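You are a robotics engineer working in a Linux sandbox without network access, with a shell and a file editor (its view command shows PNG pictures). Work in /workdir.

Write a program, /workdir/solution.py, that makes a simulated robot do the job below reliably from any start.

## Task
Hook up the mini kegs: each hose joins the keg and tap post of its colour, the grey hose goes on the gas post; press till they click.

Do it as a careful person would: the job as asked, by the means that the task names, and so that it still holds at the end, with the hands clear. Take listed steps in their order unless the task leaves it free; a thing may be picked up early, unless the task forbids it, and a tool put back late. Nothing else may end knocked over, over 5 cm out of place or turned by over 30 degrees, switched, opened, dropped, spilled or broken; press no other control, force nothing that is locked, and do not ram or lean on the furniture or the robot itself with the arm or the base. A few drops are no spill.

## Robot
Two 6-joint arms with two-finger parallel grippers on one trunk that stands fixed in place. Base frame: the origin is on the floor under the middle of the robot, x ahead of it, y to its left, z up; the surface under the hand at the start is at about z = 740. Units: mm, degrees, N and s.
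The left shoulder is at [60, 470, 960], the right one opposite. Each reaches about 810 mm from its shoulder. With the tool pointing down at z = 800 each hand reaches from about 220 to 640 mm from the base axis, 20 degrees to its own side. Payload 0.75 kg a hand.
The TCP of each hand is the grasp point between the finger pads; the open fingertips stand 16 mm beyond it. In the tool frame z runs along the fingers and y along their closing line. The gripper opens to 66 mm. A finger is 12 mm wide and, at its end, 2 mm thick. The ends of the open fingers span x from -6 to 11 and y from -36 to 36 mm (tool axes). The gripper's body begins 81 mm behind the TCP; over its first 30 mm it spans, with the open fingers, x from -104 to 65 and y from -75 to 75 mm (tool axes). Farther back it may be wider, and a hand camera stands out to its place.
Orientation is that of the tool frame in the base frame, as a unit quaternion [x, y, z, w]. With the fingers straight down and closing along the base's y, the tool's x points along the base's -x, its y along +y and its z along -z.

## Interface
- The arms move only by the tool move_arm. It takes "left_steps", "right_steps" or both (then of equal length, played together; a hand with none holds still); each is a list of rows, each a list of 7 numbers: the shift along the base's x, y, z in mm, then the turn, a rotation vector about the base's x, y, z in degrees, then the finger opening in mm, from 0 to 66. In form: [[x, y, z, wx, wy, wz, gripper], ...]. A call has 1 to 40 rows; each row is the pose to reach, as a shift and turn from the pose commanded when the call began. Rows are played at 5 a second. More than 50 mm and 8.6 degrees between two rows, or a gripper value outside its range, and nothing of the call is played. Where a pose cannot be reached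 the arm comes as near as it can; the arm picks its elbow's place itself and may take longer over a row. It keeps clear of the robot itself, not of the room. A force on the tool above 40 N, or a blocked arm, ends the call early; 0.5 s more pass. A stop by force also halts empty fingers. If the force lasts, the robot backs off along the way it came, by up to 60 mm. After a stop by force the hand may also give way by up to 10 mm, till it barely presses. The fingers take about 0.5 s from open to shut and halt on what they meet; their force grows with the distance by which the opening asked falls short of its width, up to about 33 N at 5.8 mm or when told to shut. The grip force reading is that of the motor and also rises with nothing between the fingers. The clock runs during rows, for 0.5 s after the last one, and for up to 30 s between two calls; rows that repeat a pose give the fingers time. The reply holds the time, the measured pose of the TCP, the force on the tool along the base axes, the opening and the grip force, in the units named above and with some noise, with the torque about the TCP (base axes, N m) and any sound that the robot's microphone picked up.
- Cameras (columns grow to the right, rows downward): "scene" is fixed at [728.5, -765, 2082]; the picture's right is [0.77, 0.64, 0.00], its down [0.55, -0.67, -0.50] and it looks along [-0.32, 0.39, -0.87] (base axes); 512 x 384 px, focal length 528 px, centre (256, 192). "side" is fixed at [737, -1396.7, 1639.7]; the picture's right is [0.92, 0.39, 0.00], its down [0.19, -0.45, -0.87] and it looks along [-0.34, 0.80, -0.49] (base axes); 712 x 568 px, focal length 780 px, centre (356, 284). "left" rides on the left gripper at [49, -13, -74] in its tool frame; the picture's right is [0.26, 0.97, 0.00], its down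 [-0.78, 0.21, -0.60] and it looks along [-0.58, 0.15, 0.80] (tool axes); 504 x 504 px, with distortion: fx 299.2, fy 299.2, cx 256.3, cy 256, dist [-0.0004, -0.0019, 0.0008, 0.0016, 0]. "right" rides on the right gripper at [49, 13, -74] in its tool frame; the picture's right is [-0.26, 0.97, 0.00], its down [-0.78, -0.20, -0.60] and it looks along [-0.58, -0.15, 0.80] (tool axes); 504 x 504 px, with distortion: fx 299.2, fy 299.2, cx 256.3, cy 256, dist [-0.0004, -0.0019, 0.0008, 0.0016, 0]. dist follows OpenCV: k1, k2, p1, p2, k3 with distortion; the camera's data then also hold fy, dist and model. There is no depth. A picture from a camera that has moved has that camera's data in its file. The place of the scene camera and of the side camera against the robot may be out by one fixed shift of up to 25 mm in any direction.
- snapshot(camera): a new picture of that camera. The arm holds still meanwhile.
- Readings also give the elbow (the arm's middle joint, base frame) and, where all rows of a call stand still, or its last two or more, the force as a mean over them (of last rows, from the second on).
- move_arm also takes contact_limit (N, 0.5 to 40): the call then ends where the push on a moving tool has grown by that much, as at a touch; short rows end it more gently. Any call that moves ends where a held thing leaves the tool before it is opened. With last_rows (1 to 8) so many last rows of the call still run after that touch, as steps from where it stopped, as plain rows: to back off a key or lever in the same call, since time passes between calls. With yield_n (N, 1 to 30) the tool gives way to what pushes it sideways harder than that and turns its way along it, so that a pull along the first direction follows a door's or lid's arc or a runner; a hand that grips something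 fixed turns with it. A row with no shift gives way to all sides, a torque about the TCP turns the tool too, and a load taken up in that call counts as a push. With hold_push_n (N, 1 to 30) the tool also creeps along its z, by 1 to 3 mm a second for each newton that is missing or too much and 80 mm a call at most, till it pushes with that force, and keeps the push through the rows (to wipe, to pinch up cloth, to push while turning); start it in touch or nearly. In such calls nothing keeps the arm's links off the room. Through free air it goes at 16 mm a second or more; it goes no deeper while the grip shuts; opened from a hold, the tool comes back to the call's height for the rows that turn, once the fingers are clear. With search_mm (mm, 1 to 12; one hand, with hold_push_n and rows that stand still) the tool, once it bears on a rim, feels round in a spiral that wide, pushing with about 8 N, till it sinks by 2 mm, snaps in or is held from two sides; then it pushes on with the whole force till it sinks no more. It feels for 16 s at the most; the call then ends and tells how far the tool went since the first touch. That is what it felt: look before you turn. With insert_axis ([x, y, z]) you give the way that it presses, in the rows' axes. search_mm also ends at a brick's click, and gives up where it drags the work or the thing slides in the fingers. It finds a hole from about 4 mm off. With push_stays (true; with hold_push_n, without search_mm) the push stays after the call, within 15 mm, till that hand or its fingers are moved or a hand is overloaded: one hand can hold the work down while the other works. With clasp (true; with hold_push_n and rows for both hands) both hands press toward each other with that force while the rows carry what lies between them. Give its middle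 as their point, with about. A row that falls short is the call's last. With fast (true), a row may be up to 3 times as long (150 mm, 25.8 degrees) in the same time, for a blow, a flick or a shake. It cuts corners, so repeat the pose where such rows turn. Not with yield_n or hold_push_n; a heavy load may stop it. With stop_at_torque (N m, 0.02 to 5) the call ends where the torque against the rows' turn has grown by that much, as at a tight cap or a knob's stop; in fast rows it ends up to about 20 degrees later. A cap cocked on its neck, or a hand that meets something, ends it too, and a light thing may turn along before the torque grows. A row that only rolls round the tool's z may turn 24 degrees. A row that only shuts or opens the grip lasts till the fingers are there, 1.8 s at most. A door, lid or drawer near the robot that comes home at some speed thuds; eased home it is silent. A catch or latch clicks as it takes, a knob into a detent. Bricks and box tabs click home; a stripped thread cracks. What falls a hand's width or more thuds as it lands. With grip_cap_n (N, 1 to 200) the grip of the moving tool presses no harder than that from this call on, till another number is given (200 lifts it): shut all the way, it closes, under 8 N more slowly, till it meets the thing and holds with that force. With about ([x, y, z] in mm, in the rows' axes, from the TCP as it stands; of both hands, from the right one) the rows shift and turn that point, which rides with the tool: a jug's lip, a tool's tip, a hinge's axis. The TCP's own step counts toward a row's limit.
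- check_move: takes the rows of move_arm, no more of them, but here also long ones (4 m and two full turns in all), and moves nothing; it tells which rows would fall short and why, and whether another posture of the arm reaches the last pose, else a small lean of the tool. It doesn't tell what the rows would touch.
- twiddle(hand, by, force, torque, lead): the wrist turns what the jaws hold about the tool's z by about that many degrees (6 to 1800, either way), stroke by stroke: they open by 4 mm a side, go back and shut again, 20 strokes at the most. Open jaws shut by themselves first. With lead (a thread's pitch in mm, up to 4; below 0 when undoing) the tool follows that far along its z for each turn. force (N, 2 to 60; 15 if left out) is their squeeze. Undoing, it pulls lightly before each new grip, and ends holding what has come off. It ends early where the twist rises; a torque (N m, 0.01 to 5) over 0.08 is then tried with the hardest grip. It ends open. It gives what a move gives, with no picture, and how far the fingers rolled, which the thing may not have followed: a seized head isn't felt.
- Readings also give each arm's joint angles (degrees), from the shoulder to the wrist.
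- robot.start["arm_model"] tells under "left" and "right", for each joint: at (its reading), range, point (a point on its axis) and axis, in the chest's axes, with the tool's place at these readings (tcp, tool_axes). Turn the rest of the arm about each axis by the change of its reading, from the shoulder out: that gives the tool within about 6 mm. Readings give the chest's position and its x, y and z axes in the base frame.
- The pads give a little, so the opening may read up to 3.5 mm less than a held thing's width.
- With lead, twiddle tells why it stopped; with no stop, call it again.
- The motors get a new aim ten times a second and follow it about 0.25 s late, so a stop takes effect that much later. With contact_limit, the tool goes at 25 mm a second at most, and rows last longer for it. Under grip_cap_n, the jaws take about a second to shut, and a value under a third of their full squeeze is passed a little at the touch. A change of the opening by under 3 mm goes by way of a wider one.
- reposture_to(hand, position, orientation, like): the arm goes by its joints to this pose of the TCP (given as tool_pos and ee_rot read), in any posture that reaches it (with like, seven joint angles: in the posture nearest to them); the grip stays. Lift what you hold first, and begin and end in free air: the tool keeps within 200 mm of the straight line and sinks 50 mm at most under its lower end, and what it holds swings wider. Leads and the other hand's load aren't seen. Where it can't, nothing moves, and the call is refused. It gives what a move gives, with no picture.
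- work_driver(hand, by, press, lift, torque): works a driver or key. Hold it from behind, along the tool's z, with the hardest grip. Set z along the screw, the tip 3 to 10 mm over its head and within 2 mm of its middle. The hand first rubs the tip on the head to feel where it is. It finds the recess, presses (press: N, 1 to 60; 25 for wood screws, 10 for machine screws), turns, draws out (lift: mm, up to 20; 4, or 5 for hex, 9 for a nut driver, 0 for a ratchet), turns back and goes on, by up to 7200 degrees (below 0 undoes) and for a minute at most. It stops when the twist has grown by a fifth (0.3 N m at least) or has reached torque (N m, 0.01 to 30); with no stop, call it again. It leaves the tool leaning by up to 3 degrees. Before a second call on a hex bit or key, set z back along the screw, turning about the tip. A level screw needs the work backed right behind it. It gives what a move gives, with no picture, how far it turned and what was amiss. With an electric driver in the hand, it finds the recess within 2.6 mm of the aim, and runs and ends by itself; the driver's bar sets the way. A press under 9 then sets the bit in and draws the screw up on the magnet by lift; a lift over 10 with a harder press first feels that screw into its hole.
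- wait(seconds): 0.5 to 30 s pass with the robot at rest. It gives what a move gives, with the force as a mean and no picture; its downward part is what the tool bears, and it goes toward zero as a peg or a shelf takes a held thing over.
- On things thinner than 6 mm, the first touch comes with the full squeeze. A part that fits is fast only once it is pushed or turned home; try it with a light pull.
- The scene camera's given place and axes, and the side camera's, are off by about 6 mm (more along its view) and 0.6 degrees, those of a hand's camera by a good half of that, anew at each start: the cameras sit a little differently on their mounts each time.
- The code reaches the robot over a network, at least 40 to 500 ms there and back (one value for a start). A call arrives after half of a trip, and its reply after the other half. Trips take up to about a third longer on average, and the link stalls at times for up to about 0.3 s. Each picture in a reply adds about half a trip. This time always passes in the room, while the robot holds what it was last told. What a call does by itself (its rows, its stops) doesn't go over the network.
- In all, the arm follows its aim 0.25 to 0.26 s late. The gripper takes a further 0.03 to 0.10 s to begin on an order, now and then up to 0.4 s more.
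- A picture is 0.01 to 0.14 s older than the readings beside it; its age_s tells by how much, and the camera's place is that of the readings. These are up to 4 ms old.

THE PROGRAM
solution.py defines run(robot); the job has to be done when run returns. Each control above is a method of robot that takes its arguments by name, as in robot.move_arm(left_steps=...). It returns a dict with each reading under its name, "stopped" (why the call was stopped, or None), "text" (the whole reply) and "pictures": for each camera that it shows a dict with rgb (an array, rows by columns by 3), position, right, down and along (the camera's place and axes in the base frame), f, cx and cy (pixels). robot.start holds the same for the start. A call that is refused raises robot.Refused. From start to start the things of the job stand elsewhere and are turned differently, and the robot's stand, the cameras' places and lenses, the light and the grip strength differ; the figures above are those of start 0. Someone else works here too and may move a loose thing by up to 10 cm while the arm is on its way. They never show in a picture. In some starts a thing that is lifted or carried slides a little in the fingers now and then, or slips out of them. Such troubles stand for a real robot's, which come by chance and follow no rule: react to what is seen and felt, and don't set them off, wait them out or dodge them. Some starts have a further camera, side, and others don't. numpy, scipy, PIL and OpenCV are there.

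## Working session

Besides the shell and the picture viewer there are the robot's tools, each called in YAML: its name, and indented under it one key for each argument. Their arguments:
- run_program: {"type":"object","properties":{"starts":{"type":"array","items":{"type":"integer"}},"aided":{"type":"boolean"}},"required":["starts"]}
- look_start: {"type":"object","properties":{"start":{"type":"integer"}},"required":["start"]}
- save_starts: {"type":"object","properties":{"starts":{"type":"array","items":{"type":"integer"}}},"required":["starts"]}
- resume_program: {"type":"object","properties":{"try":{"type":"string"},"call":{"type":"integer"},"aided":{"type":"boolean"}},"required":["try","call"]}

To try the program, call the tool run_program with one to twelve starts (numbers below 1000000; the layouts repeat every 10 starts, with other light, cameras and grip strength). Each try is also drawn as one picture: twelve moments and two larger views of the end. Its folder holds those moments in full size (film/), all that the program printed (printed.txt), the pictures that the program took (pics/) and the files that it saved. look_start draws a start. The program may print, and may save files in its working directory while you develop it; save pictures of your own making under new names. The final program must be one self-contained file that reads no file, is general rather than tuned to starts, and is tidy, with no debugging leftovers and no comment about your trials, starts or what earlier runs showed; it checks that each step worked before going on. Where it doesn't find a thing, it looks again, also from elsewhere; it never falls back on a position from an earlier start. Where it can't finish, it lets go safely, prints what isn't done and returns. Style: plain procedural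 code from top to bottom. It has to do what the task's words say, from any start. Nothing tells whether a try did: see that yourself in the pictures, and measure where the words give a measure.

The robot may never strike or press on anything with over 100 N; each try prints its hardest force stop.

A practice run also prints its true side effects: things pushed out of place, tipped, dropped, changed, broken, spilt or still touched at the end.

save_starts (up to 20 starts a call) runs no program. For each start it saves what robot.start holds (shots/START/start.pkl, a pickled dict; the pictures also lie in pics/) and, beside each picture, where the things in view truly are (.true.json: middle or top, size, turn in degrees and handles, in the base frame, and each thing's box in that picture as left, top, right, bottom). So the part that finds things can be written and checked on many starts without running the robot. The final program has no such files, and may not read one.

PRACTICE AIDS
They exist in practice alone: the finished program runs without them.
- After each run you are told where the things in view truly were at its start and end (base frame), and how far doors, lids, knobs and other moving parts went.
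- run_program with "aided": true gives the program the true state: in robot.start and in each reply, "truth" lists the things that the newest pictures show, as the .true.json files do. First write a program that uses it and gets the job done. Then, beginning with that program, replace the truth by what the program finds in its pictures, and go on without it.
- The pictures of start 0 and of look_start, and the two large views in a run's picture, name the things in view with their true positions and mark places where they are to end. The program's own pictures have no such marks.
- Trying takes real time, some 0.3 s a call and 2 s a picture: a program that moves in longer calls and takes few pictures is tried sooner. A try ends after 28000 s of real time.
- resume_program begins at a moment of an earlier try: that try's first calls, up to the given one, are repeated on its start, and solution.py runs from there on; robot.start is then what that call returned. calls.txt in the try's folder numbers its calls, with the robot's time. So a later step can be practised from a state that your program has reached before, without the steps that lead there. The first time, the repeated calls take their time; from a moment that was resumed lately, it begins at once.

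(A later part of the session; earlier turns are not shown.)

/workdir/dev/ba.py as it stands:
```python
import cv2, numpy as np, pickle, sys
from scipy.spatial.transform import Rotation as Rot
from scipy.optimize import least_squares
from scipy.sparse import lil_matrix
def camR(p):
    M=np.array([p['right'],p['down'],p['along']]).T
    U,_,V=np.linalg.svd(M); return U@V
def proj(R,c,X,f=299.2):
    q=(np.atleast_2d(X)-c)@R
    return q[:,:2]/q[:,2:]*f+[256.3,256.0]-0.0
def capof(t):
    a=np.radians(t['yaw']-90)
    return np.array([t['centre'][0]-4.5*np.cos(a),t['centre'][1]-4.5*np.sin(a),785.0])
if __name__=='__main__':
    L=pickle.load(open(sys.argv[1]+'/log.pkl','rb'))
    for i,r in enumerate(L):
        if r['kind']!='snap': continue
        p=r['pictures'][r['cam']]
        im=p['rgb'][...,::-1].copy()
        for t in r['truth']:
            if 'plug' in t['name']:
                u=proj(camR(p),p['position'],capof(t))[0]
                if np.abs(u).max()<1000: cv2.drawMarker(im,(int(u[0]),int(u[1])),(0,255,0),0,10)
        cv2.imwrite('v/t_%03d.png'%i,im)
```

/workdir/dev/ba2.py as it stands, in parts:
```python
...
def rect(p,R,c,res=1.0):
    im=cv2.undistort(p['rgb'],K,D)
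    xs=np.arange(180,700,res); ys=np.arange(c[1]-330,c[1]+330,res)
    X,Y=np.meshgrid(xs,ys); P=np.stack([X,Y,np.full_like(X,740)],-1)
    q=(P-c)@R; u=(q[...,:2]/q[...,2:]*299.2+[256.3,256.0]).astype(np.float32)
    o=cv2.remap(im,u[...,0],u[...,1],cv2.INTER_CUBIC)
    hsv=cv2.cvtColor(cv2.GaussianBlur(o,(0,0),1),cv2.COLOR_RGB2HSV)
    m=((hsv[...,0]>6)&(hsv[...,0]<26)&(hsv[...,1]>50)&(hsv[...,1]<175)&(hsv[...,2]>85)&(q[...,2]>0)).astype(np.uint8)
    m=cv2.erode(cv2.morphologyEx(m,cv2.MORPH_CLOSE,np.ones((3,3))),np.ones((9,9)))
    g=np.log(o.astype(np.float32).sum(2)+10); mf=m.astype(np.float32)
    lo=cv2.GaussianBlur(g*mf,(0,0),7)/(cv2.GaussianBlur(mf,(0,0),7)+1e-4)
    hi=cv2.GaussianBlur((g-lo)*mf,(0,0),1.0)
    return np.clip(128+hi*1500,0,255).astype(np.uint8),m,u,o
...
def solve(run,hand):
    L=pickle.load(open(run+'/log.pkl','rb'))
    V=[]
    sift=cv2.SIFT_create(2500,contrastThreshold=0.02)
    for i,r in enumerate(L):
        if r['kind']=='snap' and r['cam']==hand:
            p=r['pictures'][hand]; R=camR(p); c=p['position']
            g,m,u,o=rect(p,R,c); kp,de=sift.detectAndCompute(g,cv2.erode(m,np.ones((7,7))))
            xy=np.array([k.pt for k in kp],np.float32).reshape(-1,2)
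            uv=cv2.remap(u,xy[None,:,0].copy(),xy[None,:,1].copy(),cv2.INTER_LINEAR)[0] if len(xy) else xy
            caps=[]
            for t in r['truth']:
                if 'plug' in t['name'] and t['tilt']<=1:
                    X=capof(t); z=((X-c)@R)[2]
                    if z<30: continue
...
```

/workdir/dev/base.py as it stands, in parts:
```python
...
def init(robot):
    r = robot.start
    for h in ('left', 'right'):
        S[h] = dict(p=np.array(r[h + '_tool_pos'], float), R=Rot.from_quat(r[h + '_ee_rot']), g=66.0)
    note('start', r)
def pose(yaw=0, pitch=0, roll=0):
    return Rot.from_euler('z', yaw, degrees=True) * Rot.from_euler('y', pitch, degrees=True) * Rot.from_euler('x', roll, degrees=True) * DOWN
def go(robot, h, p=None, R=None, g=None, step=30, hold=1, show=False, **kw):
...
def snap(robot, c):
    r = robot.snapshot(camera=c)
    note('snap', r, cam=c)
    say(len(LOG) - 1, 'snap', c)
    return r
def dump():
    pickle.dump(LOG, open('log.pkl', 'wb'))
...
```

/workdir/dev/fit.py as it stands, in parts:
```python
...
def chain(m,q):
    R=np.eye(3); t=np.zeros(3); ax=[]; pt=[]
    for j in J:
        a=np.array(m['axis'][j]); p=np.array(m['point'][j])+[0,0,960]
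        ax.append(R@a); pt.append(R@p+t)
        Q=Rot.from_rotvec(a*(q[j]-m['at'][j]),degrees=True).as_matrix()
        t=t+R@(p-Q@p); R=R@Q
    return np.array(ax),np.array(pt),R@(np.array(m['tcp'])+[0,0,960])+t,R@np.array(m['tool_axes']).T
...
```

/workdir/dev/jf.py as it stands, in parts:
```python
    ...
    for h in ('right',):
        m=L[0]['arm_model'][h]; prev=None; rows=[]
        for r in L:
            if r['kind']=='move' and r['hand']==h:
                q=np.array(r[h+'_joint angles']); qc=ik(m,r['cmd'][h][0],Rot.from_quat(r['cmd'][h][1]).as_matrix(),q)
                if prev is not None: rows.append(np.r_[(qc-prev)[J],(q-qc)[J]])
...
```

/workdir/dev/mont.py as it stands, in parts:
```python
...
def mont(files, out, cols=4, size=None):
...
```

View /workdir/v/a.png

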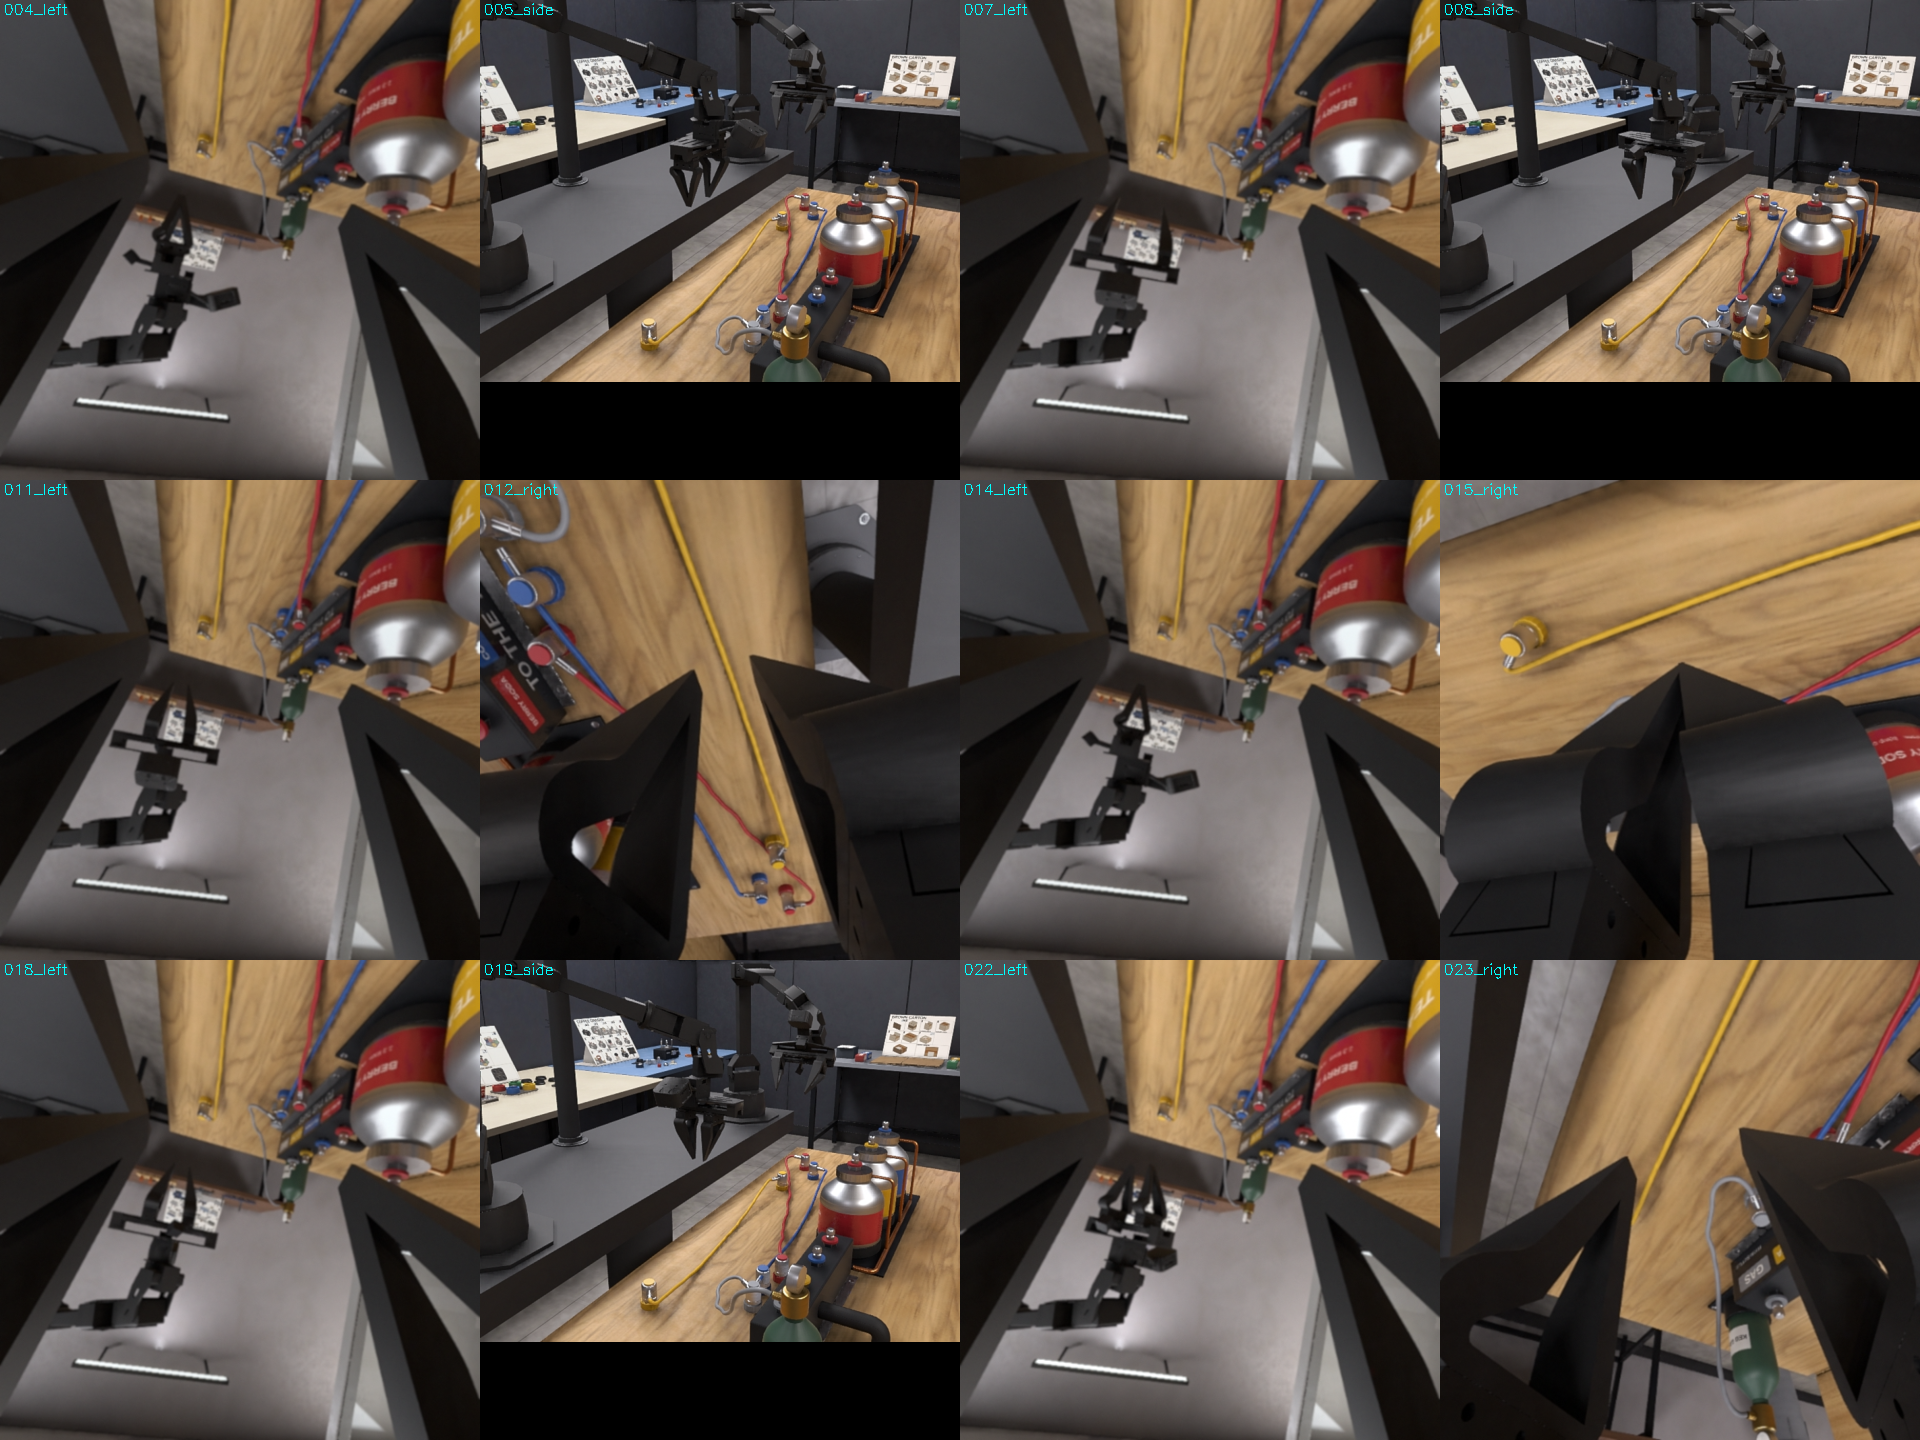

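```bash
cd /workdir; cat > dev/e3.py <<'EOF'
def run(robot):
    init(robot)
    go(robot, 'left', [330, 130, 960], pose())
    go(robot, 'right', [330, -150, 1020], pose(105, -50))
    snap(robot, 'right')
    go(robot, 'left', [330, 130, 960], pose(-90))
    snap(robot, 'right')
    go(robot, 'left', [330, 130, 960], pose(-90), g=23, hold=4)
    snap(robot, 'right')
    go(robot, 'left', [330, 130, 960], pose(90), g=36, hold=4)
    snap(robot, 'right')
    dump()
EOF
cat dev/base.py dev/e3.py > solution.py
```

```text
(no output)
```

run_program:
  starts: [5]
  aided: true

```text
start 5: the program ran to its end; ended at 21 s after 9 calls; force stops 0; side effects: none; picture: runs/005_start5/film.png
truly, at the start (base frame, mm): yellow hose middle [280.0, -115.0, 749.0]; yellow hose plug middle [311.0, 178.0, 762.0], turned 25.0 degrees; yellow hose plug middle [304.0, -378.0, 762.0], turned -109.0 degrees; red hose middle [395.0, -34.0, 751.0]; red hose plug middle [371.0, 247.0, 762.0], turned 90.0 degrees; red hose plug middle [408.0, -287.0, 762.0], turned -42.0 degrees; blue hose middle [455.0, 59.0, 753.0]; blue hose plug middle [358.0, 290.0, 762.0], turned 101.0 degrees; blue hose plug middle [450.0, -248.0, 762.0], turned 178.0 degrees; grey gas hose middle [519.0, -472.0, 801.0]; grey hose plug middle [425.0, -394.0, 762.0], turned 100.0 degrees
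truly, at the end (base frame, mm): yellow hose middle [280.0, -115.0, 749.0]; yellow hose plug middle [311.0, 178.0, 762.0], turned 25.0 degrees; yellow hose plug middle [304.0, -378.0, 762.0], turned -109.0 degrees; red hose middle [395.0, -34.0, 751.0]; red hose plug middle [371.0, 247.0, 762.0], turned 90.0 degrees; red hose plug middle [408.0, -287.0, 762.0], turned -42.0 degrees; blue hose middle [455.0, 59.0, 753.0]; blue hose plug middle [358.0, 290.0, 762.0], turned 101.0 degrees; blue hose plug middle [450.0, -248.0, 762.0], turned 178.0 degrees; grey gas hose middle [519.0, -472.0, 801.0]; grey hose plug middle [425.0, -394.0, 762.0], turned 100.0 degrees
```

```bash
cd /workdir; cat > dev/prof.py <<'EOF'
import sys; sys.path.insert(0,'dev')
from fit import *; from ba import *; from mont import mont
L=pickle.load(open('runs/005_start5/log.pkl','rb'))
off={'right':[-1.98,-0.38,0.67,4.82,-0.51,-3.54],'left':[-0.55,0.2,-0.39,2.08,0.62,-1.14]}
def true(r,h):
    m=L[0]['arm_model'][h]; q=np.array(r[h+'_joint angles']); _,_,p0,R0=chain(m,q); q[J]+=off[h]; _,_,p,R=chain(m,q); return p0,R0,p,R
ims=[]
for i,r in enumerate(L):
    if r['kind']!='snap': continue
    p=r['pictures']['right']; p0,R0,p1,R1=true(L[i-1],'right'); c=p1+R1@(R0.T@(p['position']-p0)+[3,-2,-3.8]); Rc=R1@R0.T@camR(p)
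    _,_,pl,Rl=true(L[i-1],'left')
    ax=0 if not ims else 1
    a,z=np.meshgrid(np.arange(-130,130,.4),np.arange(-260,30,.4)); P=np.zeros(a.shape+(3,)); P[...,ax]=a; P[...,2]=z
    u=proj(Rc,c,P.reshape(-1,3)@Rl.T+pl).reshape(a.shape+(2,)).astype(np.float32)
    im=cv2.remap(p['rgb'][...,::-1],u[...,0],u[...,1],cv2.INTER_CUBIC); im=(255*(im/255)**0.55).astype(np.uint8)
    for v in range(-120,130,20): x=int((v+130)/.4); cv2.line(im,(x,0),(x,12),(0,255,0)); cv2.putText(im,str(v),(x-10,25),0,.35,(0,255,0))
    for v in range(-240,30,20):
        y=int((v+260)/.4); cv2.putText(im,str(v),(0,y+4),0,.35,(0,255,0))
        for w in range(-120,130,20): cv2.circle(im,(int((w+130)/.4),y),1,(0,255,0),-1)
    ims.append(im)
mont(ims[:3],'v/a.png',3)
EOF
python3 dev/prof.py
```

```text
(no output)
```

View /workdir/v/a.png

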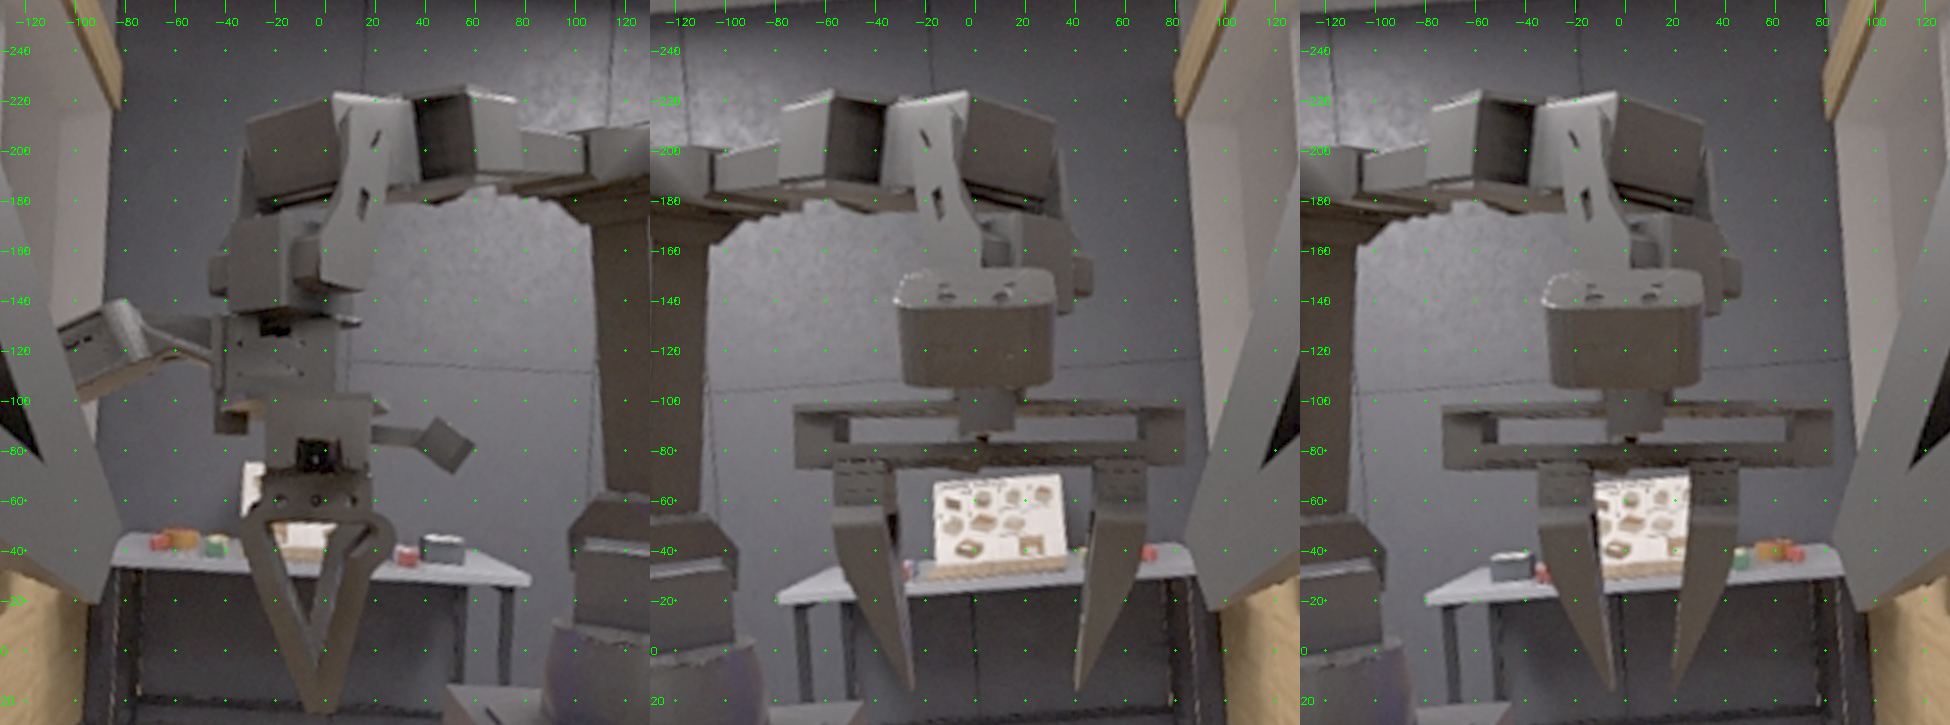

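```bash
cd /workdir; cat > dev/e2.py <<'EOF'
def run(robot):
    init(robot)
    import os; print(os.getcwd(), os.path.exists('/workdir/dev/base.py'))
    rng = np.random.default_rng(2)
    go(robot, 'left', [300, 350, 1060], pose())
    for h, s in (('right', -1), ('left', 1)):
        for k in range(26):
            tilt = [0, 10, 20, 30, 40, 45, 35, 25, 15, 5, -10, -20, -5][k % 13]
            p = [rng.uniform(300, 400), s * rng.uniform(60, 300), rng.uniform(980, 1010)]
            if tilt > 24: p[0] += 60
            if tilt < 0: p[1] = s * rng.uniform(200, 300)
            R = pose(-s * rng.uniform(-40, 80) if k > 12 else -s * rng.uniform(20, 50), -tilt, 0)
            r = go(robot, h, p, R, hold=3); snap(robot, h)
        go(robot, h, [300, s * 400, 1060], pose())
    dump()
EOF
cat dev/base.py dev/e2.py > solution.py
```

```text
(no output)
```

run_program:
  starts: [5,1]
  aided: true

```text
start 5: the program ran to its end; ended at 171 s after 107 calls; force stops 0; side effects: none; picture: runs/006_start5/film.png
truly, at the start (base frame, mm): yellow hose middle [280.0, -115.0, 749.0]; yellow hose plug middle [311.0, 178.0, 762.0], turned 25.0 degrees; yellow hose plug middle [304.0, -378.0, 762.0], turned -109.0 degrees; red hose middle [395.0, -34.0, 751.0]; red hose plug middle [371.0, 247.0, 762.0], turned 90.0 degrees; red hose plug middle [408.0, -287.0, 762.0], turned -42.0 degrees; blue hose middle [455.0, 59.0, 753.0]; blue hose plug middle [358.0, 290.0, 762.0], turned 101.0 degrees; blue hose plug middle [450.0, -248.0, 762.0], turned 178.0 degrees; grey gas hose middle [519.0, -472.0, 801.0]; grey hose plug middle [425.0, -394.0, 762.0], turned 100.0 degrees
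truly, at the end (base frame, mm): yellow hose middle [280.0, -115.0, 749.0]; yellow hose plug middle [311.0, 178.0, 762.0], turned 25.0 degrees; yellow hose plug middle [304.0, -378.0, 762.0], turned -109.0 degrees; red hose middle [395.0, -34.0, 751.0]; red hose plug middle [371.0, 247.0, 762.0], turned 90.0 degrees; red hose plug middle [408.0, -287.0, 762.0], turned -42.0 degrees; blue hose middle [455.0, 59.0, 753.0]; blue hose plug middle [358.0, 290.0, 762.0], turned 101.0 degrees; blue hose plug middle [450.0, -248.0, 762.0], turned 178.0 degrees; grey gas hose middle [519.0, -472.0, 801.0]; grey hose plug middle [425.0, -394.0, 762.0], turned 100.0 degrees
/workdir/runs/006_start5 True

start 1: the program ran to its end; ended at 134 s after 107 calls; force stops 0; side effects: none; picture: runs/006_start1/film.png
truly, at the start (base frame, mm): yellow hose middle [257.0, -33.0, 752.0]; yellow hose plug middle [304.0, 233.0, 762.0], turned -93.0 degrees; yellow hose plug middle [305.0, -327.0, 762.0], turned -129.0 degrees; red hose middle [385.0, 161.0, 750.0]; red hose plug middle [430.0, 357.0, 762.0], turned 163.0 degrees; red hose plug middle [362.0, -146.0, 762.0], turned -177.0 degrees; blue hose middle [394.0, 91.0, 755.0]; blue hose plug middle [354.0, 342.0, 762.0], turned 149.0 degrees; blue hose plug middle [445.0, -201.0, 762.0], turned -114.0 degrees; grey gas hose middle [477.0, -468.0, 800.0]; grey hose plug middle [332.0, -435.0, 762.0], turned 59.0 degrees
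truly, at the end (base frame, mm): yellow hose middle [257.0, -33.0, 752.0]; yellow hose plug middle [304.0, 233.0, 762.0], turned -93.0 degrees; yellow hose plug middle [305.0, -327.0, 762.0], turned -129.0 degrees; red hose middle [385.0, 161.0, 750.0]; red hose plug middle [430.0, 357.0, 762.0], turned 163.0 degrees; red hose plug middle [362.0, -146.0, 762.0], turned -177.0 degrees; blue hose middle [394.0, 91.0, 755.0]; blue hose plug middle [354.0, 342.0, 762.0], turned 149.0 degrees; blue hose plug middle [445.0, -201.0, 762.0], turned -114.0 degrees; grey gas hose middle [477.0, -468.0, 800.0]; grey hose plug middle [332.0, -435.0, 762.0], turned 59.0 degrees
/workdir/runs/006_start1 True
```

```bash
cd /workdir; export OMP_NUM_THREADS=1; sed -i 's/xs=np.arange(180,700,res)/xs=np.arange(180,850,res)/; s/<70\]/<110]/' dev/ba2.py; (python3 dev/ba2.py runs/006_start5 & python3 dev/ba2.py runs/006_start1; wait); cat > dev/fit2.py <<'EOF'
import sys; sys.path.insert(0,'dev')
from fit import *
for run in sys.argv[1:]:
    for hand in ('right','left'):
        out,m=pickle.load(open(run+f'/ba_{hand}.pkl','rb')); out=[o for o in out if o['n']>100]
        A=[];b=[];TQ=[]
        for o in out:
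            ax,pt,tcp,Rt=chain(m,o['q']); c=o['c0']
            Jw=ax.T; Jv=np.cross(ax,c-pt).T*np.pi/180
            g=np.array([0,0,-1.]); com=tcp+Rt@[-5,0,-115]
            tq=np.array([ax[k]@np.cross(com-pt[k],g) for k in range(6)])/100; TQ.append(tq)
            Jq=np.r_[Jw,Jv]
            cols=[Jq,np.r_[Rt,np.zeros((3,3))],np.r_[np.zeros((3,3)),Rt],Jq[:,1:5]*tq[1:5],np.r_[np.zeros((3,3)),np.eye(3)]]
            A.append(np.hstack(cols)); b.append(np.r_[o['dw'],o['c']-o['c0']])
        A=np.array(A); b=np.array(b); W=np.array([10,10,10,2,2,2.])
        for name,pri in (('off+mount',[3]*6+[.4]*3+[3]*3+[1e-4]*4+[2]*3),('+sag',[3]*6+[.4]*3+[3]*3+[3]*4+[2]*3)):
            M=np.vstack([(A*W[:,None]).reshape(-1,A.shape[2]),np.diag(1/np.array(pri))]); y=np.r_[(b*W).ravel(),np.zeros(len(pri))]
            x=np.linalg.lstsq(M,y,rcond=None)[0]
            print(run[5:],hand,name,'rms',(b-A@x).std(0),'off',x[:6],'mnt',x[6:12],'sag',x[12:16],x[16:])
            if name=='off+mount' and run==sys.argv[1] and hand=='right':
                for o,a,e,tq in zip(out,A,b-A@x,TQ): print('    ',o['i'],o['n'],np.array(o['q'])[J].round(0),tq[3:5],e)
EOF
python3 dev/fit2.py runs/006_start5 runs/006_start1
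```

```text
runs/006_start5 right pairs 282 caps 34 med 0.18
runs/006_start5 left pairs 219 caps 34 med 0.21
runs/006_start1 right pairs 316 caps 39 med 0.17
runs/006_start1 left pairs 173 caps 29 med 0.26
006_start5 right off+mount rms [0.11 0.08 0.03 0.39 0.42 0.46] off [-1.61  0.22  0.01  4.75 -0.32 -3.2 ] mnt [-0.19 -0.13 -0.02  3.42 -1.88 -1.87] sag [-0.  0. -0.  0.] [-0.98 -3.26  3.04]
     3 1025 [52. 14. 82.  0. 84. 29.] [0.02 0.04] [-0.11 -0.04  0.01 -0.45  0.52 -0.4 ]
     5 1128 [ 40.   0. 105.  -3.  66.  19.] [0.06 0.17] [ 0.03  0.02  0.02 -0.18 -0.23 -0.07]
     7 1164 [ 47.  -8. 114.  -9.  56.  26.] [0.12 0.29] [-0.03 -0.01  0.03 -0.59 -0.3  -0.46]
     9 1219 [ 35.  -4. 113.   4.  41.  -6.] [-0.04  0.46] [ 0.02  0.   -0.01 -0.14 -0.22 -0.28]
     11 1020 [ 34.   0. 112. -10.  29.  15.] [0.07 0.56] [ 0.01  0.06 -0.03  0.59 -0.38 -0.1 ]
     13 999 [ 39.  -6. 120.   9.  22. -11.] [-0.05  0.61] [-0.11  0.09 -0.04 -0.03  0.2   1.02]
     15 1171 [ 24. -12. 124.  17.  37. -28.] [-0.15  0.46] [ 0.14  0.03 -0.04  0.12 -0.56 -0.2 ]
     17 1283 [52. 12. 93. -2. 51.  6.] [0.03 0.4 ] [-0.13 -0.1  -0.    0.13  0.26 -0.44]
     19 1187 [ 34.  -5. 110.  -0.  61.   2.] [0.   0.26] [ 0.05  0.   -0.   -0.24 -0.1  -0.03]
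     21 1217 [43.  4. 96. -0. 75. 10.] [0.01 0.12] [-0.02 -0.01  0.03 -0.32  0.09 -0.07]
     23 1173 [34. 14. 82. -0. 94. -6.] [-0.  -0.1] [0.08 0.03 0.   0.18 0.02 0.2 ]
     25 1131 [40. 17. 83.  6. 98. 19.] [-0.08 -0.22] [ 0.03  0.04 -0.04  0.05 -0.2   0.12]
     27 1114 [31.  5. 95.  0. 86. -0.] [-0.01 -0.04] [ 0.11  0.05  0.   -0.02 -0.22  0.21]
     29 1104 [38. 14. 83.  0. 84. 30.] [0.02 0.04] [ 0.12  0.02  0.02  0.05 -0.29  0.28]
     31 885 [56. 13. 88. -4. 70. 25.] [0.07 0.16] [-0.24 -0.04 -0.02 -0.06  0.88 -0.48]
     33 947 [ 67.  24.  70. -21.  89.  95.] [ 0.34 -0.04] [-0.18 -0.18  0.05 -0.43  0.49 -0.54]
     35 1025 [ 46.   4. 104. -17.  47.  34.] [0.19 0.38] [-0.03 -0.04  0.01  0.38  0.   -0.17]
     37 990 [ 29.  -1. 114.   8.  28. -11.] [-0.06  0.56] [ 0.09  0.03 -0.01  0.47 -0.7  -0.44]
     39 892 [ 18. -12. 130.  42.  27. -57.] [-0.24  0.33] [ 0.18  0.11 -0.04  0.63 -0.44  0.27]
     43 1011 [ 56.  47.  34. -26. 100.  90.] [ 0.4  -0.01] [ 0.05 -0.02  0.06  0.75  0.78  1.56]
     45 862 [ 47.  21.  79.   9.  69. -34.] [-0.15  0.2 ] [-0.06 -0.27 -0.01 -0.88  0.5   0.22]
     47 1159 [51. 15. 87. -4. 75. 45.] [0.09 0.07] [-0.02 -0.02  0.03  0.03  0.   -0.09]
     49 1112 [38. 10. 95.  8. 82. 52.] [-0.07 -0.07] [ 0.22  0.01 -0.04 -0.05 -0.52  0.09]
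     51 885 [ 44.  16.  84.  -7.  99. -25.] [ 0.09 -0.23] [-0.13 -0.04  0.03 -0.38  0.55 -0.04]
     53 1193 [ 33.  13.  88.  -1.  84. -19.] [ 0.   -0.04] [ 0.06  0.01  0.01  0.33 -0.32  0.03]
006_start5 right +sag rms [0.1  0.07 0.03 0.36 0.43 0.42] off [-1.63  0.52 -0.28  4.78 -0.32 -3.23] mnt [-0.16 -0.09 -0.02  3.5  -1.87 -2.03] sag [-0.05  0.04 -0.46 -0.02] [-1.52 -3.58  2.89]
006_start5 left off+mount rms [0.04 0.04 0.02 0.2  0.26 0.29] off [-0.42  0.36 -0.48  2.11  0.49 -0.95] mnt [ 0.02  0.01  0.03  2.79 -1.3   0.02] sag [ 0. -0. -0. -0.] [-0.04  1.81  0.32]
006_start5 left +sag rms [0.03 0.04 0.02 0.2  0.25 0.28] off [-0.41  0.3  -0.64  2.11  0.5  -0.95] mnt [ 0.01  0.03  0.02  2.76 -1.29 -0.06] sag [ 0.01  0.04 -0.12 -0.08] [-0.08  1.86  0.12]
006_start1 right off+mount rms [0.05 0.04 0.03 0.19 0.24 0.23] off [ 0.54 -0.15  0.27 -1.55  1.35 -1.62] mnt [ 0.22 -0.2  -0.05  3.98  2.64 -9.84] sag [ 0. -0.  0. -0.] [ 5.64  0.22 -0.73]
006_start1 right +sag rms [0.04 0.04 0.03 0.18 0.24 0.22] off [ 0.55 -0.15  0.6  -1.55  1.35 -1.61] mnt [  0.21  -0.2   -0.05   4.02   2.67 -10.06] sag [-0.   -0.1   0.03 -0.05] [ 5.81  0.3  -0.93]
006_start1 left off+mount rms [0.06 0.12 0.09 0.47 0.88 1.27] off [ 0.59  0.43 -0.41 -2.29  2.47  2.86] mnt [-0.45 -0.16 -0.07 -5.08 -0.05  4.72] sag [-0.  0.  0. -0.] [ 8.27 -2.91  1.2 ]
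006_start1 left +sag rms [0.06 0.11 0.1  0.44 0.91 1.2 ] off [ 0.54  1.01 -1.98 -2.3   2.49  2.82] mnt [-0.43 -0.19 -0.06 -5.43 -0.11  5.17] sag [-0.09  0.46  0.12 -0.43] [ 6.96 -2.34  2.23]
```

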